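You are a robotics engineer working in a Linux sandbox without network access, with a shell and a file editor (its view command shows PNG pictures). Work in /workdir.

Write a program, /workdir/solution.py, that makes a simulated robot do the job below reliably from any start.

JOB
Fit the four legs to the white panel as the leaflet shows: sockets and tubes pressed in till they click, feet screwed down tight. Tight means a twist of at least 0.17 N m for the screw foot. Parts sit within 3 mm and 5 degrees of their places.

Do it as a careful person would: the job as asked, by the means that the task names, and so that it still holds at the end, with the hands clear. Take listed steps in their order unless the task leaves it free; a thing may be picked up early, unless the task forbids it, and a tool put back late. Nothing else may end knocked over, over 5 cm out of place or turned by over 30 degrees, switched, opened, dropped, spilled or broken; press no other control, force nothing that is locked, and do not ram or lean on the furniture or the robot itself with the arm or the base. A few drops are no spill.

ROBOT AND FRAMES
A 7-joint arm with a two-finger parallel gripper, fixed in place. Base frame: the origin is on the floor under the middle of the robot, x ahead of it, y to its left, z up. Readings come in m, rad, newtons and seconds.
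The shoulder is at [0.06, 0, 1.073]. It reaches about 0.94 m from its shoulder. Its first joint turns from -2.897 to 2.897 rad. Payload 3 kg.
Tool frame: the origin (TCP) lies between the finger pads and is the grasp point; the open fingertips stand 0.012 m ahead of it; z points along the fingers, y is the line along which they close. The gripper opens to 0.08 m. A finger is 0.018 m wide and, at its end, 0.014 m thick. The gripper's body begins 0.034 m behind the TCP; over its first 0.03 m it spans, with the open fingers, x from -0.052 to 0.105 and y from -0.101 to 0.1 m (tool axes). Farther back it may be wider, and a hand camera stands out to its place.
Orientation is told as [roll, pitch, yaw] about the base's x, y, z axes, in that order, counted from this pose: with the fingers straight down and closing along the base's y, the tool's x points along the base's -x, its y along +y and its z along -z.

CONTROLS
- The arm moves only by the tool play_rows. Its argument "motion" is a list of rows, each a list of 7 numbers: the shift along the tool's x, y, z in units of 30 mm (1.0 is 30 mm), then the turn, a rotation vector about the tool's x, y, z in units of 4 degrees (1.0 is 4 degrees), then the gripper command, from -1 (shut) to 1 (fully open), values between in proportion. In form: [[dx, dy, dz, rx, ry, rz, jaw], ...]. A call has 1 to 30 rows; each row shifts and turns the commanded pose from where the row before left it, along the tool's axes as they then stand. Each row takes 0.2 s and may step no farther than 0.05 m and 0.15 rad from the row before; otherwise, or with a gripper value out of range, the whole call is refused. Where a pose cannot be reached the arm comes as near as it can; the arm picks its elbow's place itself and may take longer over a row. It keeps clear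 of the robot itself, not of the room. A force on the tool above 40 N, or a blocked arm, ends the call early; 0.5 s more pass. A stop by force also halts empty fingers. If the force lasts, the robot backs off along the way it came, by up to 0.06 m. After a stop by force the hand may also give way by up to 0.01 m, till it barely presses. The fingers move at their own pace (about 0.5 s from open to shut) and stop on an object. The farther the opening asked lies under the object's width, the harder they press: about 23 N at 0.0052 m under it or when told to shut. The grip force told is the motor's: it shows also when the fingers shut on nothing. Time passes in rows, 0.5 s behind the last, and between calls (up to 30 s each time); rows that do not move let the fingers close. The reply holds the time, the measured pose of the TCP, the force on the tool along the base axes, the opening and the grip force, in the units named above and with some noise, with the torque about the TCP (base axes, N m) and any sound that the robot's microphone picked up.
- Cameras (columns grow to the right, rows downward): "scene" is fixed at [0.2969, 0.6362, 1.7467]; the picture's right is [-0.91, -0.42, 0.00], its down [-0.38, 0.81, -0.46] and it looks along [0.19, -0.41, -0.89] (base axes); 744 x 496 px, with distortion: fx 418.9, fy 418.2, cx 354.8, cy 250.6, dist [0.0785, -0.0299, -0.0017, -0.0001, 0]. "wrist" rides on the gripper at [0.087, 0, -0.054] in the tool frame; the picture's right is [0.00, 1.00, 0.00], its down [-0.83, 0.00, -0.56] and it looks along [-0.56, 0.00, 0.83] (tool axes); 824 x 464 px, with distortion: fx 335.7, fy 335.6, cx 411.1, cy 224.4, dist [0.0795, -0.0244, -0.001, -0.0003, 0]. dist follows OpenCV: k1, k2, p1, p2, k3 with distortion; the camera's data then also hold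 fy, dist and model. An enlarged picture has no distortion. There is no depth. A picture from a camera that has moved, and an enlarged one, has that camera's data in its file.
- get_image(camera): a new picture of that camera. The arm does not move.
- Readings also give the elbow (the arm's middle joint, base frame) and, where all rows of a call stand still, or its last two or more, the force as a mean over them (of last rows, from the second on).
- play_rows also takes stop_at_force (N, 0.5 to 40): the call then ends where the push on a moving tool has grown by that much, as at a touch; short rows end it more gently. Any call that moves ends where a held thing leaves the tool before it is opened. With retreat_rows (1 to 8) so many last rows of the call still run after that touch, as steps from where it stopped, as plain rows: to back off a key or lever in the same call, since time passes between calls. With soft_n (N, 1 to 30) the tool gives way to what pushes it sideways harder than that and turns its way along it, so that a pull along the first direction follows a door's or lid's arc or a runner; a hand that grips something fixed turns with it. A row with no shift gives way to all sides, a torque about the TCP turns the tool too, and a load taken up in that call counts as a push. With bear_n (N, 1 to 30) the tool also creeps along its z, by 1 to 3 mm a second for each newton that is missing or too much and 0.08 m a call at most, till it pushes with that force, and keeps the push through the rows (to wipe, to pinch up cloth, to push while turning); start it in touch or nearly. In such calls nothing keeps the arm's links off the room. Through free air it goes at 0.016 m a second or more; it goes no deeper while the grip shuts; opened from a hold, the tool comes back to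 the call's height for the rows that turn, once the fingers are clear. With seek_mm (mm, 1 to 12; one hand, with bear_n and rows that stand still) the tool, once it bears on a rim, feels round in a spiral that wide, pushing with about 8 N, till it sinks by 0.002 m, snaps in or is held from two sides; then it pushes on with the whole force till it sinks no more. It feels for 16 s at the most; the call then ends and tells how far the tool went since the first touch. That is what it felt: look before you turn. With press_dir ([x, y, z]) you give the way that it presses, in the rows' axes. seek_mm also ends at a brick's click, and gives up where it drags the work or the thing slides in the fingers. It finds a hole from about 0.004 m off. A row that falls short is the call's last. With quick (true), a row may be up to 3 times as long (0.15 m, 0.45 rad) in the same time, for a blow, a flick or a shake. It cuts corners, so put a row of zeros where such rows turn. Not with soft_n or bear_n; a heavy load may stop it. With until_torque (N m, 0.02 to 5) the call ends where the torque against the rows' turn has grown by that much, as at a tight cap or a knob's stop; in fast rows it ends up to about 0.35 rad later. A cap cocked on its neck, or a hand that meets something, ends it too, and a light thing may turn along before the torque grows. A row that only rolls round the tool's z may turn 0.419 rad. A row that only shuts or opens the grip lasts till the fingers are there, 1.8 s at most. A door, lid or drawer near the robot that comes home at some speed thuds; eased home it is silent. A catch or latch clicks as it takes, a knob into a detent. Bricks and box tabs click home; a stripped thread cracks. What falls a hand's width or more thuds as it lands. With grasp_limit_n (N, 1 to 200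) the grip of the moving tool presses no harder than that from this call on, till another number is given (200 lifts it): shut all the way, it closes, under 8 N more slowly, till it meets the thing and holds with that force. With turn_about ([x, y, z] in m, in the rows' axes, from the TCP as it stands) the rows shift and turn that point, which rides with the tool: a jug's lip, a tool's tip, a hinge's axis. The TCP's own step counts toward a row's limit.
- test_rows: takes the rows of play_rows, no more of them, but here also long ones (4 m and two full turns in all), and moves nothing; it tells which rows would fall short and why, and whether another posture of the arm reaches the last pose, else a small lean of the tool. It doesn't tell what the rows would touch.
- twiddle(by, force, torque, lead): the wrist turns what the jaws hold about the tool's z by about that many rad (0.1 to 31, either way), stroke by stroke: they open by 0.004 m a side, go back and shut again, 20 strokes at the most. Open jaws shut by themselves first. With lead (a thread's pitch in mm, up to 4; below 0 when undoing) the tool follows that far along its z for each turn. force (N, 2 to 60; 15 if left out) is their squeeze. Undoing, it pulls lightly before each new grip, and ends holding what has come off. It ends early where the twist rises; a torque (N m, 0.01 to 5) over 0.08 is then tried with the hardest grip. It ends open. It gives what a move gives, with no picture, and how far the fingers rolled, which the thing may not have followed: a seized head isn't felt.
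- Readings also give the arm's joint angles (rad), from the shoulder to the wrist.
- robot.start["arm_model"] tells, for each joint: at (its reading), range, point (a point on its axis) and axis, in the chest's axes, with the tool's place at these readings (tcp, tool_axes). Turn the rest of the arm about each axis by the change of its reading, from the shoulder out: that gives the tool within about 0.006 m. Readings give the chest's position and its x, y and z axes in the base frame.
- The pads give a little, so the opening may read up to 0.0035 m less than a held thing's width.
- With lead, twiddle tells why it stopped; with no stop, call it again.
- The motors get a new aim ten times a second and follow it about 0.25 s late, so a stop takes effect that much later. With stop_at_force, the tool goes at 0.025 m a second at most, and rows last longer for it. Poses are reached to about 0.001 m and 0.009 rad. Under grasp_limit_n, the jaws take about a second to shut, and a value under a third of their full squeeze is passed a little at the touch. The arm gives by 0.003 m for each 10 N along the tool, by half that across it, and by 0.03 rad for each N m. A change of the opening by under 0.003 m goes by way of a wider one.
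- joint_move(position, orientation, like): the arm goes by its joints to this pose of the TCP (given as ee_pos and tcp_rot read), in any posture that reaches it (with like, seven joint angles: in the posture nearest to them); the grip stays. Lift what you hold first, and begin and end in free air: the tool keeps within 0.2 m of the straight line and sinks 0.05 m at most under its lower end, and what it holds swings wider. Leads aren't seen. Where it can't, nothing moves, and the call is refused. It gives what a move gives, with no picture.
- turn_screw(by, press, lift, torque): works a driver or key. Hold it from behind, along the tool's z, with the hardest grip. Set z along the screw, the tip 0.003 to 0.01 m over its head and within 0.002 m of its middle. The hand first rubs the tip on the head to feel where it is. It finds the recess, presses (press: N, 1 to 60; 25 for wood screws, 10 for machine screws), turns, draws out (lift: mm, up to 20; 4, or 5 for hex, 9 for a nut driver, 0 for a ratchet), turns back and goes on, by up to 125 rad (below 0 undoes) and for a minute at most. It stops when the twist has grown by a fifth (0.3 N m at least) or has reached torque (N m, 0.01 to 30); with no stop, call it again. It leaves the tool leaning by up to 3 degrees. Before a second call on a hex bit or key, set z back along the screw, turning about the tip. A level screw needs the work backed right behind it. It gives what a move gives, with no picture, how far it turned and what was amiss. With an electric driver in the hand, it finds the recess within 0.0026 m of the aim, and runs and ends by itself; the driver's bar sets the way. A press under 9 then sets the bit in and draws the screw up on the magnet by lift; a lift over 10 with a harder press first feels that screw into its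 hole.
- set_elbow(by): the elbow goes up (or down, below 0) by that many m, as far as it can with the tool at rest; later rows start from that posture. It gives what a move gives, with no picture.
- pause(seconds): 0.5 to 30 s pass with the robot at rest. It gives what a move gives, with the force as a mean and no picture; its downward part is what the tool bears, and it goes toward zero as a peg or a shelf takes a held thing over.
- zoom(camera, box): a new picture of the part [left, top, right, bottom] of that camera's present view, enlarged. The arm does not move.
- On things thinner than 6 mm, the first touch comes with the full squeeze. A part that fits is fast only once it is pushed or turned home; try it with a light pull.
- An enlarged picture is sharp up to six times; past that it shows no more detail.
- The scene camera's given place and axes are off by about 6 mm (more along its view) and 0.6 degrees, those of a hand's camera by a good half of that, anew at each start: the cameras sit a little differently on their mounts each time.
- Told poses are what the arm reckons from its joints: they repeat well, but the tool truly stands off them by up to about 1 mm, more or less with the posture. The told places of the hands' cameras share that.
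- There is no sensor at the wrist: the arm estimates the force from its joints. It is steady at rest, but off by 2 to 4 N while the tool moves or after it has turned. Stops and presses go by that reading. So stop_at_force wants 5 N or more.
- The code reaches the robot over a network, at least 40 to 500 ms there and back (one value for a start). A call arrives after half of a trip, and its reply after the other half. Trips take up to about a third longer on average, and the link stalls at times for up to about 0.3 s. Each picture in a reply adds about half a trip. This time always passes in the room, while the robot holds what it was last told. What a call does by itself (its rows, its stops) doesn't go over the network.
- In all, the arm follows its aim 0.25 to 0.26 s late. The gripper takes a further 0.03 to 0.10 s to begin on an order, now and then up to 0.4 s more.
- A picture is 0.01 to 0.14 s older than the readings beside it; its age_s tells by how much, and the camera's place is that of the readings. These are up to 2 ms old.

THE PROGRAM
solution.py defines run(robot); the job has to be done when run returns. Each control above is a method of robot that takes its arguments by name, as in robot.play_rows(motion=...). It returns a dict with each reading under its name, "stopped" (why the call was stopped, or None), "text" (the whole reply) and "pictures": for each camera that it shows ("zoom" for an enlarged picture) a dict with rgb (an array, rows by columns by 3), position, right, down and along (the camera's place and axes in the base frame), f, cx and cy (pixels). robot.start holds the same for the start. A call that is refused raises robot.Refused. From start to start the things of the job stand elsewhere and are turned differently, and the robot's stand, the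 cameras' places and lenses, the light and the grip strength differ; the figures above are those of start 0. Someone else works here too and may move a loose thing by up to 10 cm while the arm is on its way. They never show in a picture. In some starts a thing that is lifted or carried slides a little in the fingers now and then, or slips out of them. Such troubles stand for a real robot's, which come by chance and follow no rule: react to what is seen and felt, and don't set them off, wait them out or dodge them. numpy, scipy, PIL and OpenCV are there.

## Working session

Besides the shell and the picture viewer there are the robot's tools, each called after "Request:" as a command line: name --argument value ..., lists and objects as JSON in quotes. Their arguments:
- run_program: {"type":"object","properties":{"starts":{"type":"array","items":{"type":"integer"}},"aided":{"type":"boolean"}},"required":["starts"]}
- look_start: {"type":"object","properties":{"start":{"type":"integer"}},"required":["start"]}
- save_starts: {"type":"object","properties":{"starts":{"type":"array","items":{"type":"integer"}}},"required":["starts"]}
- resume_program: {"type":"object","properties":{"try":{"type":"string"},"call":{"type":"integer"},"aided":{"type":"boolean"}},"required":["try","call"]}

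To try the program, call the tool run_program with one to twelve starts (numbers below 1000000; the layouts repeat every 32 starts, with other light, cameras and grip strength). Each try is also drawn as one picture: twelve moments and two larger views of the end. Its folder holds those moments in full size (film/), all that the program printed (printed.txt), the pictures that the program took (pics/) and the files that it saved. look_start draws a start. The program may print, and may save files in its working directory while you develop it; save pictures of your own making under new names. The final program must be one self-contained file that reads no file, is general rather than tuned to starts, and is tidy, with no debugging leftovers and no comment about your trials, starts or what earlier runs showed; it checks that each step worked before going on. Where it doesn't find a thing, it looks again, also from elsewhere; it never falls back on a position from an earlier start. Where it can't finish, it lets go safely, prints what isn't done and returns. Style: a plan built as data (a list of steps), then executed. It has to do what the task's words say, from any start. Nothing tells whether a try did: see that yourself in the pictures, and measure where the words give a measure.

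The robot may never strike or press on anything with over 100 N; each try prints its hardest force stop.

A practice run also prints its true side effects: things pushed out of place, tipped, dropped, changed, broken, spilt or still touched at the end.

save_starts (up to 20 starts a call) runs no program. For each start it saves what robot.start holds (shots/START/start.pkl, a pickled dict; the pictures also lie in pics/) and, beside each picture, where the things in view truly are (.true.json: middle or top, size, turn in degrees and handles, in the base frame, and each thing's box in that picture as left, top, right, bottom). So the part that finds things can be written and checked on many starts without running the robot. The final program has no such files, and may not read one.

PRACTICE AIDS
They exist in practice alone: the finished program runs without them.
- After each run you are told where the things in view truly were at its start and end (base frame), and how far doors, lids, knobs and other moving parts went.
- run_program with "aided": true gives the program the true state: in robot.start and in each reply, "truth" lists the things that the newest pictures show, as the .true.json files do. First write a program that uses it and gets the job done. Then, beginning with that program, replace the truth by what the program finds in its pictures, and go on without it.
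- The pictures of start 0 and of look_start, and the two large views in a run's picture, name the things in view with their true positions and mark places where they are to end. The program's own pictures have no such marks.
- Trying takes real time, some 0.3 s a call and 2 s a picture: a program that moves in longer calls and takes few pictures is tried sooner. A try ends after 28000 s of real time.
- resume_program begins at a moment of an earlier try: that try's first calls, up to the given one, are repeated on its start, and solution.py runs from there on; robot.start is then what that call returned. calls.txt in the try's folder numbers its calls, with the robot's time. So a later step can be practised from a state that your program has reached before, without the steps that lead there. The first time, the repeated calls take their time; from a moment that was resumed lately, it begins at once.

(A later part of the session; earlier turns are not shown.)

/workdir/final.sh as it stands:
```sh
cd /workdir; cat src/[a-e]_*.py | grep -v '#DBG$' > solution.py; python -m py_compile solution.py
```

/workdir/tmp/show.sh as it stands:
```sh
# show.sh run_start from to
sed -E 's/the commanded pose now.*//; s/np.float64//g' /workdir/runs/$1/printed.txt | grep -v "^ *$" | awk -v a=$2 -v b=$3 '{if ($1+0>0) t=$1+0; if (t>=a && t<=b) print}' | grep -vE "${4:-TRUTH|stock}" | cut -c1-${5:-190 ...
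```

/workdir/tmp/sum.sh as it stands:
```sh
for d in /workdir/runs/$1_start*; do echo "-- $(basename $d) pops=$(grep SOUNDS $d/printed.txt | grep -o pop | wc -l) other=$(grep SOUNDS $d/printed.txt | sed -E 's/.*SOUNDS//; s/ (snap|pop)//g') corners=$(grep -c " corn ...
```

Request:
run_program --starts '[1048,1058,1053,1056]' --aided true

```text
start 1048: the program ran to its end; ended at 1398 s after 734 calls; force stops 0; side effects: none; picture: runs/090_start1048/film.png
truly, at the start (base frame, m): leg socket middle [0.792, 0.238, 0.758], turned 55.0 degrees; leg tube middle [0.494, -0.498, 0.784], turned 8.0 degrees; screw foot middle [0.436, -0.263, 0.756], turned -123.0 degrees; leg socket middle [0.47, 0.403, 0.758], turned -73.0 degrees; leg tube middle [0.692, -0.338, 0.784], turned -135.0 degrees; screw foot middle [0.466, -0.408, 0.756], turned -49.0 degrees; leg socket middle [0.514, 0.25, 0.758], turned -96.0 degrees; leg tube middle [0.834, -0.309, 0.784], turned -35.0 degrees; screw foot middle [0.585, -0.254, 0.756], turned -29.0 degrees; leg socket middle [0.688, 0.287, 0.758], turned -49.0 degrees; leg tube middle [0.768, -0.086, 0.784], turned -77.0 degrees; screw foot middle [0.752, -0.415, 0.756], turned 111.0 degrees; bottom panel middle [0.596, 0.0, 0.749], turned -90.0 degrees
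truly, at the end (base frame, m): leg socket middle [0.676, 0.128, 0.766], turned 179.0 degrees; leg tube middle [0.516, 0.128, 0.807], turned 7.0 degrees; screw foot middle [0.676, -0.128, 0.851], turned 5.0 degrees; leg socket middle [0.516, -0.128, 0.766], turned -91.0 degrees; leg tube middle [0.676, -0.128, 0.807], turned -1.0 degrees; screw foot middle [0.676, 0.128, 0.851], turned -98.0 degrees; leg socket middle [0.516, 0.128, 0.766], turned 179.0 degrees; leg tube middle [0.516, -0.128, 0.807], turned 51.0 degrees; screw foot middle [0.516, 0.128, 0.851], turned 23.0 degrees; leg socket middle [0.676, -0.128, 0.766], turned 89.0 degrees; leg tube middle [0.676, 0.128, 0.807], turned -164.0 degrees; screw foot middle [0.516, -0.128, 0.851], turned -172.0 degrees; bottom panel middle [0.596, 0.0, 0.749], turned -90.0 degrees

start 1058: the program ran to its end; ended at 1487 s after 755 calls; force stops 0; side effects: none; picture: runs/090_start1058/film.png
truly, at the start (base frame, m): leg socket middle [0.441, 0.519, 0.758], turned -76.0 degrees; leg tube middle [0.614, -0.197, 0.784], turned -176.0 degrees; screw foot middle [0.489, -0.107, 0.756], turned -18.0 degrees; leg socket middle [0.737, 0.41, 0.758], turned 172.0 degrees; leg tube middle [0.702, -0.11, 0.784], turned 11.0 degrees; screw foot middle [0.409, -0.016, 0.756], turned -142.0 degrees; leg socket middle [0.628, 0.449, 0.758], turned -173.0 degrees; leg tube middle [0.43, -0.217, 0.784], turned -61.0 degrees; screw foot middle [0.605, -0.346, 0.756], turned 93.0 degrees; leg socket middle [0.599, 0.533, 0.758], turned 177.0 degrees; leg tube middle [0.728, -0.246, 0.784], turned 168.0 degrees; screw foot middle [0.51, -0.245, 0.756], turned 66.0 degrees
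truly, at the end (base frame, m): leg socket middle [0.675, 0.022, 0.766], turned -1.0 degrees; leg tube middle [0.515, 0.278, 0.807], turned 152.0 degrees; screw foot middle [0.675, 0.022, 0.851], turned 127.0 degrees; leg socket middle [0.515, 0.278, 0.766], turned 179.0 degrees; leg tube middle [0.675, 0.278, 0.807], turned -47.0 degrees; screw foot middle [0.515, 0.022, 0.851], turned -97.0 degrees; leg socket middle [0.675, 0.278, 0.766], turned -1.0 degrees; leg tube middle [0.515, 0.022, 0.807], turned 13.0 degrees; screw foot middle [0.675, 0.278, 0.851], turned 157.0 degrees; leg socket middle [0.515, 0.022, 0.766], turned 89.0 degrees; leg tube middle [0.675, 0.022, 0.807], turned -65.0 degrees; screw foot middle [0.515, 0.278, 0.851], turned 46.0 degrees; bottom panel middle [0.595, 0.15, 0.749], turned -90.0 degrees

start 1053: the program ran to its end; ended at 1872 s after 905 calls; force stops 0; side effects: none; picture: runs/090_start1053/film.png
truly, at the start (base frame, m): leg socket middle [0.459, 0.368, 0.758], turned -160.0 degrees; leg tube middle [0.484, -0.318, 0.784], turned 63.0 degrees; screw foot middle [0.424, -0.209, 0.756], turned 141.0 degrees; leg socket middle [0.672, 0.435, 0.758], turned 127.0 degrees; leg tube middle [0.801, -0.322, 0.784], turned 68.0 degrees; screw foot middle [0.66, -0.368, 0.756], turned -64.0 degrees; leg socket middle [0.566, 0.318, 0.758], turned -110.0 degrees; leg tube middle [0.692, -0.183, 0.784], turned -6.0 degrees; screw foot middle [0.591, -0.451, 0.756], turned 94.0 degrees; leg socket middle [0.581, 0.401, 0.758], turned 14.0 degrees; leg tube middle [0.765, -0.155, 0.784], turned 5.0 degrees; screw foot middle [0.562, -0.211, 0.756], turned 77.0 degrees; bottom panel middle [0.546,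 0.05, 0.749], turned -90.0 degrees
truly, at the end (base frame, m): leg socket middle [0.626, 0.178, 0.766], turned -1.0 degrees; leg tube middle [0.466, 0.178, 0.807], turned 49.0 degrees; screw foot middle [0.465, -0.078, 0.851], turned -147.0 degrees; leg socket middle [0.466, 0.178, 0.766], turned 89.0 degrees; leg tube middle [0.465, -0.078, 0.807], turned 117.0 degrees; screw foot middle [0.626, 0.178, 0.851], turned -106.0 degrees; leg socket middle [0.625, -0.078, 0.766], turned -1.0 degrees; leg tube middle [0.626, 0.178, 0.807], turned -53.0 degrees; screw foot middle [0.466, 0.178, 0.851], turned 88.0 degrees; leg socket middle [0.465, -0.078, 0.766], turned -1.0 degrees; leg tube middle [0.625, -0.078, 0.807], turned 117.0 degrees; screw foot middle [0.625, -0.078, 0.851], turned -144.0 degrees; bottom panel middle [0.546, 0.05, 0.749], turned -90.0 degrees

start 1056: the program ran to its end; ended at 1235 s after 614 calls; force stops 0; side effects: none; picture: runs/090_start1056/film.png
truly, at the start (base frame, m): leg socket middle [0.394, 0.357, 0.758], turned -14.0 degrees; leg tube middle [0.555, -0.484, 0.784], turned 91.0 degrees; screw foot middle [0.357, -0.147, 0.756], turned 36.0 degrees; leg socket middle [0.456, 0.568, 0.758], turned 165.0 degrees; leg tube middle [0.404, -0.232, 0.784], turned -44.0 degrees; screw foot middle [0.457, -0.374, 0.756], turned -13.0 degrees; leg socket middle [0.632, 0.318, 0.758], turned -81.0 degrees; leg tube middle [0.589, -0.265, 0.784], turned -87.0 degrees; screw foot middle [0.644, -0.431, 0.756], turned -23.0 degrees; leg socket middle [0.565, 0.43, 0.758], turned -77.0 degrees; leg tube middle [0.738, -0.271, 0.784], turned -23.0 degrees; screw foot middle [0.494, -0.235, 0.756], turned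 -125.0 degrees; bottom panel middle [0.546, 0.05, 0.749], turned -90.0 degrees; leaflet middle [0.873, 0.098, 0.873], turned -89.0 degrees
truly, at the end (base frame, m): leg socket middle [0.466, 0.178, 0.766], turned -91.0 degrees; leg tube middle [0.466, 0.178, 0.807], turned 85.0 degrees; screw foot middle [0.466, -0.078, 0.851], turned 98.0 degrees; leg socket middle [0.466, -0.078, 0.766], turned 89.0 degrees; leg tube middle [0.466, -0.078, 0.807], turned 29.0 degrees; screw foot middle [0.466, 0.178, 0.851], turned -8.0 degrees; leg socket middle [0.626, -0.078, 0.766], turned -1.0 degrees; leg tube middle [0.626, -0.078, 0.807], turned 58.0 degrees; screw foot middle [0.626, 0.178, 0.851], turned -54.0 degrees; leg socket middle [0.626, 0.178, 0.766], turned 89.0 degrees; leg tube middle [0.626, 0.178, 0.807], turned -74.0 degrees; screw foot middle [0.626, -0.078, 0.851], turned 8.0 degrees; bottom panel middle [0.546, 0.05, 0.749], turned -90.0 degrees
```

```bash
cd /workdir && bash tmp/sum.sh 090; for d in runs/090_*; do echo "-- $d"; awk '/ pick /{ly=($0 !~ /tilt 0 / && $0 !~ /tilt [0-9.]+e-/)} ly && /( pick | seen | width | set down | inspect )/{print} /^[a-z]/{print}' $d/printed.txt | sed -E 's/np.float64//g; s/the commanded pose now.*//' | cut -c1-130; done
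```

```text
-- 090_start1048 pops=5 other= corners=5 setdown=0 inspect=3 slid=0
      1 press in socket 1: the socket slipped out of the fingers
      1 press in socket 4: the socket slipped out of the fingers
      1 put on foot 2: the foot slipped out of the fingers
      1 All four legs are fitted. Joints that sprang and were pressed home again: 5
-- 090_start1053 pops=5 other= corners=5 setdown=2 inspect=9 slid=1
      2 press in socket 2: the socket slipped out of the fingers
      1 press in socket 3: the socket slipped out of the fingers
      1 press in tube 4: the tube slipped out of the fingers
      1 press in tube 3: the tube slipped out of the fingers
      1 put on foot 3: the parts are no longer where they were
      1 All four legs are fitted. Joints that sprang and were pressed home again: 5
-- 090_start1056 pops=4 other= corners=4 setdown=0 inspect=1 slid=1
      1 press in socket 1: the socket slipped out of the fingers
      1 All four legs are fitted. Joints that sprang and were pressed home again: 4
-- 090_start1058 pops=4 other= thud corners=4 setdown=2 inspect=5 slid=1
      1 press in socket 1: the socket slipped out of the fingers
      1 press in tube 4: the tube slipped out of the fingers
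      1 put on foot 1: the foot slipped out of the fingers
      1 All four legs are fitted. Joints that sprang and were pressed home again: 4
-- runs/090_start1048
press in socket 1: the socket slipped out of the fingers
press in socket 4: the socket slipped out of the fingers
put on foot 2: the foot slipped out of the fingers
-- runs/090_start1053
press in socket 2: the socket slipped out of the fingers
press in socket 2: the socket slipped out of the fingers
press in socket 3: the socket slipped out of the fingers
press in tube 4: the tube slipped out of the fingers
561.7 pick tube [ 0.501 -0.317 0.756] tilt 1.5 yaw 0.1086 lean [-0.497 -0.054 0. ] cost 2.888 stretch 0.623
570.9   seen [0.834 0.066 0. ] 0.9815
574.5   seen [0.25 0.072 0. ] 0.9134
581.5   width 0.0262
583.1 set down [ 0.45 -0.411 0.831] yaw -0.01978 lean 0.996 slant 0.996 cost 0.3714
625.0   inspect [ 0.456 -0.411 0.74 ] 3 tube [ 0.456 -0.411 0.784] 1.207e-06 0.9538
press in tube 3: the tube slipped out of the fingers
829.9 pick tube [ 0.806 -0.302 0.756] tilt 1.5 yaw -1.822 lean [-0.05 -0.194 0. ] cost 4.426 stretch 0.7172
840.9   seen [-0.15 -0.599 0. ] 0.8966
844.5   seen [-0.258 -0.765 0. ] 0.9758
851.5   width 0.0264
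853.1 set down [ 0.734 -0.218 0.828] yaw -1.874 lean -1.297 slant -1.297 cost 0.4831
895.7   inspect [ 0.736 -0.212 0.74 ] 3 tube [ 0.736 -0.213 0.784] 0 0.9718
put on foot 3: the parts are no longer where they were
-- runs/090_start1056
press in socket 1: the socket slipped out of the fingers
-- runs/090_start1058
press in socket 1: the socket slipped out of the fingers
press in tube 4: the tube slipped out of the fingers
put on foot 1: the foot slipped out of the fingers
609.2 pick foot [ 0.573 -0.235 0.772] tilt 3.142 yaw -0.3388 lean [-0.888 0.313 0. ] cost 4.907 stretch 0.6885
623.5   seen [-0.132 0.048 0. ] 0.3692
626.6   seen [0.976 0.201 0. ] 0.7083
632.9   width 0.0401
634.4 set down [ 0.638 -0.153 0.767] yaw 2.882 lean 0.52 slant 2.198 cost -0.2236
683.5   inspect [ 0.626 -0.15 0.74 ] 3 foot [ 0.632 -0.149 0.763] 77.76 0.9688
683.5 pick foot [ 0.648 -0.153 0.76 ] tilt 1.357 yaw -0.2522 lean [ 0.055 -0.014 0. ] cost 2.87 stretch 0.4925
692.9   seen [ 0.505 -0.001 0. ] 0.9576
696.0   seen [ 0.133 -0.423 0. ] 0.7372
702.3   width 0.0469
703.8 set down [ 0.621 -0.149 0.772] yaw -0.2592 lean -0.95 slant -1.297 cost -0.2809
737.8   inspect [ 0.625 -0.15 0.74 ] 3 foot [ 0.629 -0.151 0.756] 8.538e-07 0.9289
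```

```bash
cd /workdir && bash final.sh && cp solution.py tmp/final_3.py && diff solution.py tmp/final_2.py; grep -n -E "DBG|DEBUG|[^.]log\(|open\(|pickle|truth" solution.py; python -m pyflakes solution.py 2>/dev/null; wc -l solution.py
```

```text
791c791
<          FOOT: ((0.027, 0.048), (0.002, 0.041))}
---
>          FOOT: ((0.027, 0.048), (0.004, 0.041))}
1071,1072d1070
<         if part.tilt > 0.1:
<             arm.grip(0, squeeze=6, rows=5)
1415 solution.py
```

Request:
run_program --starts '[1061,1062,1063,1064,1065,1066,1067,1068,1069,1070,1071,1072]' --aided false

```text
start 1061: the program ran to its end; ended at 1591 s after 702 calls; force stops 0; side effects: none; picture: runs/091_start1061/film.png
truly, at the start (base frame, m): leg socket middle [0.589, 0.463, 0.758], turned 177.0 degrees; leg tube middle [0.878, -0.112, 0.784], turned -17.0 degrees; screw foot middle [0.646, -0.169, 0.756], turned 150.0 degrees; leg socket middle [0.516, 0.187, 0.758], turned -178.0 degrees; leg tube middle [0.791, -0.3, 0.784], turned 115.0 degrees; screw foot middle [0.542, -0.262, 0.756], turned -30.0 degrees; leg socket middle [0.652, 0.382, 0.758], turned -5.0 degrees; leg tube middle [0.898, -0.184, 0.784], turned 176.0 degrees; screw foot middle [0.541, -0.408, 0.756], turned 35.0 degrees; leg socket middle [0.605, 0.549, 0.758], turned 92.0 degrees; leg tube middle [0.896, -0.273, 0.784], turned 20.0 degrees; screw foot middle [0.667, -0.279, 0.756], turned 87.0 degrees; bottom panel middle [0.696, 0.1, 0.749], turned -90.0 degrees
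truly, at the end (base frame, m): leg socket middle [0.615, -0.028, 0.766], turned -91.0 degrees; leg tube middle [0.616, 0.228, 0.807], turned -50.0 degrees; screw foot middle [0.616, 0.228, 0.851], turned 125.0 degrees; leg socket middle [0.616, 0.228, 0.766], turned 179.0 degrees; leg tube middle [0.776, 0.228, 0.807], turned 73.0 degrees; screw foot middle [0.615, -0.028, 0.851], turned 49.0 degrees; leg socket middle [0.775, -0.028, 0.766], turned 89.0 degrees; leg tube middle [0.775, -0.028, 0.807], turned -23.0 degrees; screw foot middle [0.775, -0.028, 0.851], turned -177.0 degrees; leg socket middle [0.776, 0.228, 0.766], turned -91.0 degrees; leg tube middle [0.615, -0.028, 0.807], turned 128.0 degrees; screw foot middle [0.776, 0.228, 0.851], turned 44.0 degrees; bottom panel middle [0.696, 0.1, 0.749], turned -90.0 degrees
press in socket 3: the socket slipped out of the fingers
All four legs are fitted. Joints that sprang and were pressed home again: 4

start 1062: the program ran to its end; ended at 1371 s after 644 calls; force stops 0; side effects: none; picture: runs/091_start1062/film.png
truly, at the start (base frame, m): leg socket middle [0.561, 0.016, 0.758], turned 90.0 degrees; leg tube middle [0.121, -0.495, 0.784], turned 38.0 degrees; screw foot middle [0.192, -0.741, 0.756], turned -86.0 degrees; leg socket middle [0.732, 0.081, 0.758], turned -63.0 degrees; leg tube middle [0.319, -0.547, 0.784], turned 105.0 degrees; screw foot middle [0.142, -0.615, 0.756], turned 99.0 degrees; leg socket middle [0.733, -0.222, 0.758], turned 19.0 degrees; leg tube middle [0.276, -0.698, 0.784], turned -49.0 degrees; screw foot middle [0.225, -0.412, 0.756], turned 71.0 degrees; leg socket middle [0.679, -0.084, 0.758], turned -15.0 degrees; leg tube middle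 [0.279, -0.597, 0.784], turned 45.0 degrees; screw foot middle [0.129, -0.391, 0.756], turned -37.0 degrees
truly, at the end (base frame, m): leg socket middle [0.456, -0.133, 0.766], turned 44.0 degrees; leg tube middle [0.569, -0.246, 0.807], turned 0.0 degrees; screw foot middle [0.569, -0.246, 0.851], turned -122.0 degrees; leg socket middle [0.274, -0.313, 0.766], turned -136.0 degrees; leg tube middle [0.274, -0.313, 0.807], turned 163.0 degrees; screw foot middle [0.456, -0.133, 0.851], turned 97.0 degrees; leg socket middle [0.569, -0.246, 0.766], turned -136.0 degrees; leg tube middle [0.456, -0.133, 0.807], turned -74.0 degrees; screw foot middle [0.274, -0.313, 0.851], turned -139.0 degrees; leg socket middle [0.387, -0.427, 0.766], turned 44.0 degrees; leg tube middle [0.387, -0.427, 0.807], turned -162.0 degrees; screw foot middle [0.387, -0.427, 0.851], turned 114.0 degrees; bottom panel middle [0.421, -0.28, 0.749], turned -135.0 degrees
press in socket 1: the parts are no longer where they were
All four legs are fitted. Joints that sprang and were pressed home again: 5

start 1063: the program ran to its end; ended at 1325 s after 630 calls; force stops 0; side effects: none; picture: runs/091_start1063/film.png
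truly, at the start (base frame, m): leg socket middle [0.645, 0.476, 0.758], turned 77.0 degrees; leg tube middle [0.789, -0.09, 0.784], turned 30.0 degrees; screw foot middle [0.419, -0.214, 0.756], turned 107.0 degrees; leg socket middle [0.398, 0.434, 0.758], turned -153.0 degrees; leg tube middle [0.792, -0.232, 0.784], turned 159.0 degrees; screw foot middle [0.589, -0.086, 0.756], turned 50.0 degrees; leg socket middle [0.362, 0.249, 0.758], turned 119.0 degrees; leg tube middle [0.575, -0.203, 0.784], turned 105.0 degrees; screw foot middle [0.496, -0.113, 0.756], turned 131.0 degrees; leg socket middle [0.483, 0.494, 0.758], turned -172.0 degrees; leg tube middle [0.672, -0.185, 0.784], turned -125.0 degrees; screw foot middle [0.536, -0.359, 0.756], turned 65.0 degrees
truly, at the end (base frame, m): leg socket middle [0.466, 0.022, 0.766], turned -1.0 degrees; leg tube middle [0.626, 0.278, 0.807], turned -30.0 degrees; screw foot middle [0.466, 0.022, 0.851], turned -174.0 degrees; leg socket middle [0.626, 0.022, 0.766], turned -91.0 degrees; leg tube middle [0.466, 0.022, 0.807], turned -146.0 degrees; screw foot middle [0.466, 0.278, 0.851], turned 60.0 degrees; leg socket middle [0.466, 0.278, 0.766], turned 89.0 degrees; leg tube middle [0.466, 0.278, 0.807], turned 79.0 degrees; screw foot middle [0.626, 0.022, 0.851], turned -98.0 degrees; leg socket middle [0.626, 0.278, 0.766], turned -1.0 degrees; leg tube middle [0.626, 0.022, 0.807], turned 6.0 degrees; screw foot middle [0.626, 0.278, 0.851], turned 31.0 degrees; bottom panel middle [0.546, 0.15, 0.749], turned -90.0 degrees
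All four legs are fitted. Joints that sprang and were pressed home again: 4

start 1064: the program ran to its end; ended at 1071 s after 538 calls; force stops 0; side effects: none; picture: runs/091_start1064/film.png
truly, at the start (base frame, m): leg socket middle [0.598, 0.406, 0.758], turned 2.0 degrees; leg tube middle [0.766, -0.356, 0.784], turned -171.0 degrees; screw foot middle [0.491, -0.26, 0.756], turned -99.0 degrees; leg socket middle [0.401, 0.283, 0.758], turned -18.0 degrees; leg tube middle [0.435, -0.339, 0.784], turned 126.0 degrees; screw foot middle [0.444, -0.454, 0.756], turned -110.0 degrees; leg socket middle [0.5, 0.286, 0.758], turned -168.0 degrees; leg tube middle [0.647, -0.249, 0.784], turned -89.0 degrees; screw foot middle [0.631, -0.347, 0.756], turned 16.0 degrees; leg socket middle [0.733, 0.284, 0.758], turned 26.0 degrees; leg tube middle [0.664, -0.424, 0.784], turned 19.0 degrees; screw foot middle [0.579, -0.274, 0.756], turned 89.0 degrees; bottom panel middle [0.596, 0.0, 0.749], turned -90.0 degrees
truly, at the end (base frame, m): leg socket middle [0.516, -0.128, 0.766], turned -1.0 degrees; leg tube middle [0.516, -0.128, 0.807], turned -105.0 degrees; screw foot middle [0.516, -0.128, 0.851], turned -21.0 degrees; leg socket middle [0.515, 0.128, 0.766], turned -90.0 degrees; leg tube middle [0.676, -0.128, 0.807], turned -86.0 degrees; screw foot middle [0.515, 0.128, 0.851], turned -99.0 degrees; leg socket middle [0.675, 0.128, 0.766], turned 89.0 degrees; leg tube middle [0.675, 0.128, 0.807], turned -158.0 degrees; screw foot middle [0.676, -0.128, 0.851], turned 164.0 degrees; leg socket middle [0.676, -0.128, 0.766], turned -91.0 degrees; leg tube middle [0.515, 0.128, 0.807], turned 14.0 degrees; screw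 foot middle [0.675, 0.128, 0.851], turned 21.0 degrees; bottom panel middle [0.596, 0.0, 0.749], turned -90.0 degrees
All four legs are fitted. Joints that sprang and were pressed home again: 3

start 1065: the program ran to its end; ended at 1362 s after 726 calls; force stops 0; side effects: none; picture: runs/091_start1065/film.png
truly, at the start (base frame, m): leg socket middle [0.677, 0.359, 0.758], turned 172.0 degrees; leg tube middle [0.42, 0.0, 0.784], turned -66.0 degrees; screw foot middle [0.554, -0.416, 0.756], turned 92.0 degrees; leg socket middle [0.557, 0.357, 0.758], turned 175.0 degrees; leg tube middle [0.875, -0.235, 0.784], turned 11.0 degrees; screw foot middle [0.497, -0.233, 0.756], turned -82.0 degrees; leg socket middle [0.648, 0.443, 0.758], turned 22.0 degrees; leg tube middle [0.646, -0.164, 0.784], turned -95.0 degrees; screw foot middle [0.425, -0.22, 0.756], turned -167.0 degrees; leg socket middle [0.692, 0.567, 0.758], turned 0.0 degrees; leg tube middle [0.829, -0.109, 0.784], turned 51.0 degrees; screw foot middle [0.569, -0.194, 0.756], turned 82.0 degrees; bottom panel middle [0.596, 0.1, 0.749], turned -90.0 degrees
truly, at the end (base frame, m): leg socket middle [0.676, -0.029, 0.766], turned -91.0 degrees; leg tube middle [0.676, -0.029, 0.807], turned 44.0 degrees; screw foot middle [0.676, 0.227, 0.851], turned 69.0 degrees; leg socket middle [0.676, 0.227, 0.766], turned -1.0 degrees; leg tube middle [0.516, -0.028, 0.807], turned 100.0 degrees; screw foot middle [0.676, -0.029, 0.851], turned 54.0 degrees; leg socket middle [0.516, -0.028, 0.766], turned 179.0 degrees; leg tube middle [0.676, 0.227, 0.807], turned -146.0 degrees; screw foot middle [0.516, -0.028, 0.851], turned -88.0 degrees; leg socket middle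 [0.516, 0.228, 0.766], turned -91.0 degrees; leg tube middle [0.516, 0.228, 0.807], turned -5.0 degrees; screw foot middle [0.516, 0.228, 0.851], turned 60.0 degrees; bottom panel middle [0.596, 0.1, 0.749], turned -90.0 degrees
screw down foot 4: the arm stopped on its way (stopped in row 18: the held thing left the tool; the commanded pose is now the measured one)
All four legs are fitted. Joints that sprang and were pressed home again: 5

start 1066: the program ran to its end; ended at 1312 s after 692 calls; force stops 0; side effects: none; picture: runs/091_start1066/film.png
truly, at the start (base frame, m): leg socket middle [0.539, 0.422, 0.758], turned 89.0 degrees; leg tube middle [0.581, -0.129, 0.784], turned -165.0 degrees; screw foot middle [0.44, -0.177, 0.756], turned -47.0 degrees; leg socket middle [0.792, 0.342, 0.758], turned -50.0 degrees; leg tube middle [0.422, -0.013, 0.784], turned 126.0 degrees; screw foot middle [0.673, -0.158, 0.756], turned -91.0 degrees; leg socket middle [0.438, 0.469, 0.758], turned -30.0 degrees; leg tube middle [0.517, -0.11, 0.784], turned -174.0 degrees; screw foot middle [0.632, -0.316, 0.756], turned 0.0 degrees; leg socket middle [0.536, 0.654, 0.758], turned -24.0 degrees; leg tube middle [0.773, -0.331, 0.784], turned 80.0 degrees; screw foot middle [0.552, -0.33, 0.756], turned 148.0 degrees
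truly, at the end (base frame, m): leg socket middle [0.516, 0.022, 0.766], turned -91.0 degrees; leg tube middle [0.676, 0.278, 0.807], turned 137.0 degrees; screw foot middle [0.516, 0.022, 0.851], turned 20.0 degrees; leg socket middle [0.516, 0.278, 0.766], turned -90.0 degrees; leg tube middle [0.676, 0.022, 0.807], turned -125.0 degrees; screw foot middle [0.676, 0.022, 0.851], turned 42.0 degrees; leg socket middle [0.676, 0.022, 0.766], turned 89.0 degrees; leg tube middle [0.516, 0.278, 0.807], turned 154.0 degrees; screw foot middle [0.676, 0.278, 0.851], turned -41.0 degrees; leg socket middle [0.676, 0.278, 0.766], turned 89.0 degrees; leg tube middle [0.516, 0.022, 0.807], turned 176.0 degrees; screw foot middle [0.516, 0.278, 0.851], turned 138.0 degrees; bottom panel middle [0.596, 0.15, 0.749], turned -90.0 degrees
press in socket 2: the socket slipped out of the fingers
press in socket 2: the socket slipped out of the fingers
All four legs are fitted. Joints that sprang and were pressed home again: 5

start 1067: the program ran to its end; ended at 1251 s after 592 calls; force stops 0; side effects: none; picture: runs/091_start1067/film.png
truly, at the start (base frame, m): leg socket middle [0.479, 0.466, 0.758], turned 30.0 degrees; leg tube middle [0.41, -0.3, 0.784], turned -109.0 degrees; screw foot middle [0.429, -0.208, 0.756], turned 68.0 degrees; leg socket middle [0.517, 0.332, 0.758], turned 81.0 degrees; leg tube middle [0.663, -0.38, 0.784], turned 1.0 degrees; screw foot middle [0.832, -0.326, 0.756], turned 100.0 degrees; leg socket middle [0.416, 0.079, 0.758], turned 109.0 degrees; leg tube middle [0.828, -0.254, 0.784], turned -93.0 degrees; screw foot middle [0.518, -0.233, 0.756], turned -152.0 degrees; leg socket middle [0.726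, 0.361, 0.758], turned 84.0 degrees; leg tube middle [0.741, -0.24, 0.784], turned -59.0 degrees; screw foot middle [0.535, -0.379, 0.756], turned -167.0 degrees
truly, at the end (base frame, m): leg socket middle [0.676, -0.078, 0.766], turned 89.0 degrees; leg tube middle [0.676, -0.078, 0.807], turned 37.0 degrees; screw foot middle [0.676, -0.078, 0.851], turned -144.0 degrees; leg socket middle [0.676, 0.178, 0.766], turned -1.0 degrees; leg tube middle [0.676, 0.178, 0.807], turned -35.0 degrees; screw foot middle [0.516, -0.078, 0.851], turned 166.0 degrees; leg socket middle [0.516, 0.178, 0.766], turned 89.0 degrees; leg tube middle [0.516, -0.078, 0.807], turned -10.0 degrees; screw foot middle [0.516, 0.178, 0.851], turned -174.0 degrees; leg socket middle [0.516, -0.078, 0.766], turned 89.0 degrees; leg tube middle [0.516, 0.178, 0.807], turned -81.0 degrees; screw foot middle [0.676, 0.178, 0.851], turned 168.0 degrees; bottom panel middle [0.596, 0.05, 0.749], turned -90.0 degrees
All four legs are fitted. Joints that sprang and were pressed home again: 4

start 1068: the program ran to its end; ended at 1385 s after 633 calls; force stops 0; side effects: none; picture: runs/091_start1068/film.png
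truly, at the start (base frame, m): leg socket middle [0.365, 0.066, 0.758], turned -100.0 degrees; leg tube middle [0.355, -0.022, 0.784], turned -49.0 degrees; screw foot middle [0.435, -0.174, 0.756], turned -5.0 degrees; leg socket middle [0.435, 0.442, 0.758], turned -54.0 degrees; leg tube middle [0.569, -0.163, 0.784], turned 140.0 degrees; screw foot middle [0.579, -0.413, 0.756], turned -63.0 degrees; leg socket middle [0.359, 0.195, 0.758], turned -85.0 degrees; leg tube middle [0.807, -0.149, 0.784], turned 95.0 degrees; screw foot middle [0.524, -0.27, 0.756], turned 102.0 degrees; leg socket middle [0.533, 0.585, 0.758], turned 46.0 degrees; leg tube middle [0.439, -0.312, 0.784], turned 3.0 degrees; screw foot middle [0.719, -0.185, 0.756], turned 122.0 degrees
truly, at the end (base frame, m): leg socket middle [0.465, 0.228, 0.766], turned 179.0 degrees; leg tube middle [0.465, -0.028, 0.807], turned -6.0 degrees; screw foot middle [0.465, -0.028, 0.851], turned 60.0 degrees; leg socket middle [0.465, -0.028, 0.766], turned 89.0 degrees; leg tube middle [0.625, -0.028, 0.807], turned -97.0 degrees; screw foot middle [0.625, 0.228, 0.851], turned -86.0 degrees; leg socket middle [0.625, 0.228, 0.766], turned -91.0 degrees; leg tube middle [0.465, 0.228, 0.807], turned 62.0 degrees; screw foot middle [0.625, -0.028, 0.851], turned -78.0 degrees; leg socket middle [0.625, -0.028, 0.766], turned 89.0 degrees; leg tube middle [0.625, 0.228, 0.807], turned -25.0 degrees; screw foot middle [0.465, 0.228, 0.851], turned 96.0 degrees; bottom panel middle [0.545, 0.1, 0.749], turned -90.0 degrees
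put on foot 2: the foot slipped out of the fingers
All four legs are fitted. Joints that sprang and were pressed home again: 5

start 1069: the program ran to its end; ended at 1419 s after 686 calls; force stops 0; side effects: none; picture: runs/091_start1069/film.png
truly, at the start (base frame, m): leg socket middle [0.474, 0.334, 0.758], turned -25.0 degrees; leg tube middle [0.412, -0.012, 0.784], turned 59.0 degrees; screw foot middle [0.42, -0.202, 0.756], turned 2.0 degrees; leg socket middle [0.677, 0.401, 0.758], turned 19.0 degrees; leg tube middle [0.695, -0.306, 0.784], turned -92.0 degrees; screw foot middle [0.508, -0.228, 0.756], turned 152.0 degrees; leg socket middle [0.613, 0.295, 0.758], turned -100.0 degrees; leg tube middle [0.702, -0.218, 0.784], turned -155.0 degrees; screw foot middle [0.882, -0.185, 0.756], turned -175.0 degrees; leg socket middle [0.56, 0.51, 0.758], turned 149.0 degrees; leg tube middle [0.587, -0.245, 0.784], turned -142.0 degrees; screw foot middle [0.554, -0.345, 0.756], turned 100.0 degrees; bottom panel middle [0.596, 0.05, 0.749], turned -90.0 degrees
truly, at the end (base frame, m): leg socket middle [0.516, 0.178, 0.766], turned -91.0 degrees; leg tube middle [0.516, -0.078, 0.807], turned 101.0 degrees; screw foot middle [0.676, -0.078, 0.851], turned 140.0 degrees; leg socket middle [0.516, -0.078, 0.766], turned -1.0 degrees; leg tube middle [0.516, 0.178, 0.807], turned -117.0 degrees; screw foot middle [0.516, 0.178, 0.851], turned 128.0 degrees; leg socket middle [0.676, 0.178, 0.766], turned -1.0 degrees; leg tube middle [0.676, 0.178, 0.807], turned 154.0 degrees; screw foot middle [0.516, -0.078, 0.851], turned -106.0 degrees; leg socket middle [0.676, -0.078, 0.766], turned 179.0 degrees; leg tube middle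 [0.676, -0.078, 0.807], turned 2.0 degrees; screw foot middle [0.676, 0.178, 0.851], turned -25.0 degrees; bottom panel middle [0.596, 0.05, 0.749], turned -90.0 degrees
press in socket 3: the arm stopped on its way (the held thing left the tool; the commanded pose is now the measured one)
press in socket 3: the socket slipped out of the fingers
put on foot 1: the foot slipped out of the fingers
All four legs are fitted. Joints that sprang and were pressed home again: 4

start 1070: the program ran to its end; ended at 1291 s after 631 calls; force stops 0; side effects: none; picture: runs/091_start1070/film.png
truly, at the start (base frame, m): leg socket middle [0.634, 0.344, 0.758], turned 111.0 degrees; leg tube middle [0.501, -0.324, 0.784], turned 157.0 degrees; screw foot middle [0.361, -0.112, 0.756], turned 7.0 degrees; leg socket middle [0.441, 0.369, 0.758], turned 92.0 degrees; leg tube middle [0.414, -0.358, 0.784], turned -14.0 degrees; screw foot middle [0.684, -0.399, 0.756], turned -119.0 degrees; leg socket middle [0.461, 0.243, 0.758], turned 67.0 degrees; leg tube middle [0.4, -0.272, 0.784], turned 178.0 degrees; screw foot middle [0.488, -0.237, 0.756], turned -136.0 degrees; leg socket middle [0.517, 0.514, 0.758], turned -79.0 degrees; leg tube middle [0.693, -0.291, 0.784], turned 45.0 degrees; screw foot middle [0.583, -0.338, 0.756], turned 76.0 degrees
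truly, at the end (base frame, m): leg socket middle [0.625, -0.128, 0.766], turned 179.0 degrees; leg tube middle [0.625, -0.128, 0.807], turned -58.0 degrees; screw foot middle [0.465, -0.127, 0.851], turned 64.0 degrees; leg socket middle [0.626, 0.128, 0.766], turned -1.0 degrees; leg tube middle [0.466, 0.129, 0.807], turned -12.0 degrees; screw foot middle [0.466, 0.129, 0.851], turned -126.0 degrees; leg socket middle [0.466, 0.129, 0.766], turned -1.0 degrees; leg tube middle [0.465, -0.127, 0.807], turned -94.0 degrees; screw foot middle [0.625, -0.128, 0.851], turned -126.0 degrees; leg socket middle [0.465, -0.127, 0.766], turned -91.0 degrees; leg tube middle [0.626, 0.128, 0.807], turned -23.0 degrees; screw foot middle [0.626, 0.128, 0.851], turned 20.0 degrees; bottom panel middle [0.545, 0.0, 0.749], turned -90.0 degrees
All four legs are fitted. Joints that sprang and were pressed home again: 5

start 1071: the program ran to its end; ended at 1240 s after 672 calls; force stops 0; side effects: none; picture: runs/091_start1071/film.png
truly, at the start (base frame, m): leg socket middle [0.401, 0.365, 0.758], turned -93.0 degrees; leg tube middle [0.395, -0.243, 0.784], turned -176.0 degrees; screw foot middle [0.474, -0.2, 0.756], turned -115.0 degrees; leg socket middle [0.682, 0.457, 0.758], turned 146.0 degrees; leg tube middle [0.653, -0.351, 0.784], turned 80.0 degrees; screw foot middle [0.366, -0.381, 0.756], turned 47.0 degrees; leg socket middle [0.371, 0.145, 0.758], turned -86.0 degrees; leg tube middle [0.371, -0.063, 0.784], turned 145.0 degrees; screw foot middle [0.453, -0.414, 0.756], turned -87.0 degrees; leg socket middle [0.49, 0.503, 0.758], turned -26.0 degrees; leg tube middle [0.643, -0.261, 0.784], turned 81.0 degrees; screw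 foot middle [0.776, -0.213, 0.756], turned 100.0 degrees; bottom panel middle [0.546, 0.05, 0.749], turned -90.0 degrees
truly, at the end (base frame, m): leg socket middle [0.626, 0.178, 0.766], turned -1.0 degrees; leg tube middle [0.626, -0.078, 0.807], turned -34.0 degrees; screw foot middle [0.466, -0.078, 0.851], turned -31.0 degrees; leg socket middle [0.466, -0.078, 0.766], turned -91.0 degrees; leg tube middle [0.626, 0.178, 0.807], turned 48.0 degrees; screw foot middle [0.626, -0.078, 0.851], turned -144.0 degrees; leg socket middle [0.466, 0.178, 0.766], turned -91.0 degrees; leg tube middle [0.466, -0.078, 0.807], turned -156.0 degrees; screw foot middle [0.466, 0.178, 0.851], turned -81.0 degrees; leg socket middle [0.626, -0.078, 0.766], turned -1.0 degrees; leg tube middle [0.466, 0.178, 0.807], turned 64.0 degrees; screw foot middle [0.626, 0.178, 0.851], turned 53.0 degrees; bottom panel middle [0.546, 0.05, 0.749], turned -90.0 degrees
screw down foot 1: the arm stopped on its way (stopped in row 18: the held thing left the tool; the commanded pose is now the measured one)
All four legs are fitted. Joints that sprang and were pressed home again: 4

start 1072: the program ran to its end; ended at 1466 s after 758 calls; force stops 0; side effects: none; picture: runs/091_start1072/film.png
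truly, at the start (base frame, m): leg socket middle [0.706, 0.481, 0.758], turned -172.0 degrees; leg tube middle [0.451, -0.029, 0.784], turned -139.0 degrees; screw foot middle [0.526, -0.269, 0.756], turned -16.0 degrees; leg socket middle [0.549, 0.432, 0.758], turned -69.0 degrees; leg tube middle [0.653, -0.422, 0.784], turned -99.0 degrees; screw foot middle [0.831, -0.364, 0.756], turned 129.0 degrees; leg socket middle [0.52, 0.266, 0.758], turned 42.0 degrees; leg tube middle [0.708, -0.294, 0.784], turned 128.0 degrees; screw foot middle [0.622, -0.286, 0.756], turned 2.0 degrees; leg socket middle [0.718, 0.249, 0.758], turned -18.0 degrees; leg tube middle [0.801, -0.487, 0.784], turned 68.0 degrees; screw foot middle [0.525, -0.486, 0.756], turned -51.0 degrees; bottom panel middle [0.646, 0.0, 0.749], turned -90.0 degrees
truly, at the end (base frame, m): leg socket middle [0.566, 0.128, 0.766], turned 179.0 degrees; leg tube middle [0.725, -0.128, 0.807], turned -24.0 degrees; screw foot middle [0.725, -0.128, 0.851], turned 122.0 degrees; leg socket middle [0.725, -0.128, 0.766], turned -1.0 degrees; leg tube middle [0.726, 0.128, 0.807], turned 107.0 degrees; screw foot middle [0.565, -0.128, 0.851], turned -109.0 degrees; leg socket middle [0.726, 0.128, 0.766], turned -90.0 degrees; leg tube middle [0.566, 0.128, 0.807], turned 101.0 degrees; screw foot middle [0.726, 0.128, 0.851], turned -56.0 degrees; leg socket middle [0.565, -0.128, 0.766], turned -1.0 degrees; leg tube middle [0.565, -0.128, 0.807], turned 98.0 degrees; screw foot middle [0.566, 0.128, 0.851], turned -57.0 degrees; bottom panel middle [0.646, 0.0, 0.749], turned -90.0 degrees
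press in tube 1: the tube slipped out of the fingers
press in tube 3: the tube slipped out of the fingers
All four legs are fitted. Joints that sprang and were pressed home again: 4
```

View /workdir/runs/091_start1069/film.png

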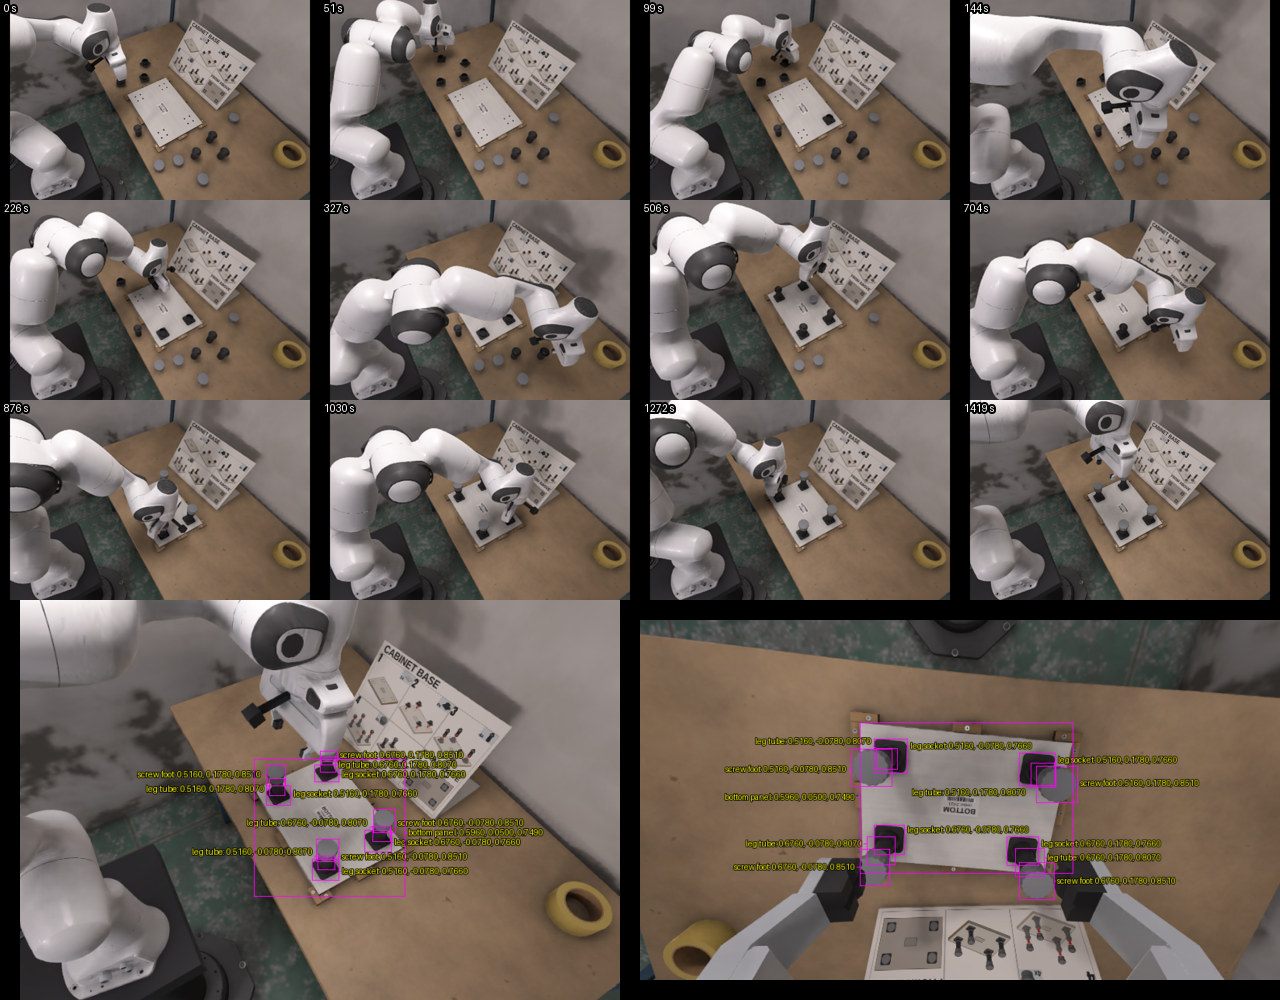

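```bash
cd /workdir && cmp solution.py tmp/final_3.py && echo same && grep -n -E "^(import|from) |print\(" solution.py && grep -n "#" solution.py | grep -v -- "-----" | cut -c1-150; cat runs/091_*/printed.txt | sed -E 's/^[a-z ]+[0-9]: //' | cut -c1-90 | sort | uniq -c
```

```text
same
7:import itertools
8:from dataclasses import dataclass, field, replace
10:import cv2
11:import numpy as np
12:from scipy.ndimage import map_coordinates
13:from scipy.optimize import least_squares
14:from scipy.spatial import KDTree
15:from scipy.spatial.transform import Rotation
1403:            print(f"{name}: {trouble}")
1412:            print("Not done:", "; ".join(name for name, *_ in PLAN[done:]))
1415:        print("All four legs are fitted. Joints that sprang and were pressed home again:", job.arm.sounds.count("pop"))
248:    solids: list            # corners of the convex pieces
249:    within: np.ndarray      # points that are seen on it from anywhere above
250:    around: np.ndarray      # points that are mostly seen beside it
251:    shade: tuple            # least and most brightness, against the bench beside it
272:SPINS = {SOCKET: np.radians([0, 30, 60]), TUBE: (0,), FOOT: (0,)}   # about its axis, as first guesses
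273:SIDE_TILTS = {SOCKET: (0.88, 1.86), TUBE: (1.50,), FOOT: (1.48,)}   # of its axis, where a part lies on its side
789:GRIPS = {SOCKET: ((0.029, 0.0407), (0.011, 0.054)),         # height and width; the first is for fitting
792:MOST_SLANT = 0.45                                           # of the hand against a part that it fits
793:SEAT_HEIGHT = {SOCKET: -0.010, TUBE: 0.005, FOOT: 0.077}    # of the part's underside over the panel
794:MOUTH_HEIGHT = {SOCKET: 0.0, TUBE: 0.026, FOOT: 0.093}      # where it first meets its counterpart
795:SEEN_TOO_FAR = {SOCKET: 0.0008, TUBE: 0.0, FOOT: 0.0}       # by this much the camera misplaces a held part
796:SPIN_RANGE = (-1.85, 3.4)                                   # of the hand's yaw against the arm's bearing
797:CARRYING = {"step": 0.012, "spin": 0.08}                    # a row, with a part in the fingers
801:TIGHT = 0.4                                                 # N m as read: 0.17, and the reading's error on top
869:        self.held = None                        # the part in the fingers, in the tool's frame
870:        self.background = np.zeros((0, 3))      # places that did not look like the bench from the outset
      1 All four legs are fitted. Joints that sprang and were pressed home again: 3
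      6 All four legs are fitted. Joints that sprang and were pressed home again: 4
      5 All four legs are fitted. Joints that sprang and were pressed home again: 5
      2 the arm stopped on its way (stopped in row 18: the held thing left the tool; the commanded
      1 the arm stopped on its way (the held thing left the tool; the commanded pose is now the me
      2 the foot slipped out of the fingers
      1 the parts are no longer where they were
      4 the socket slipped out of the fingers
      2 the tube slipped out of the fingers
```

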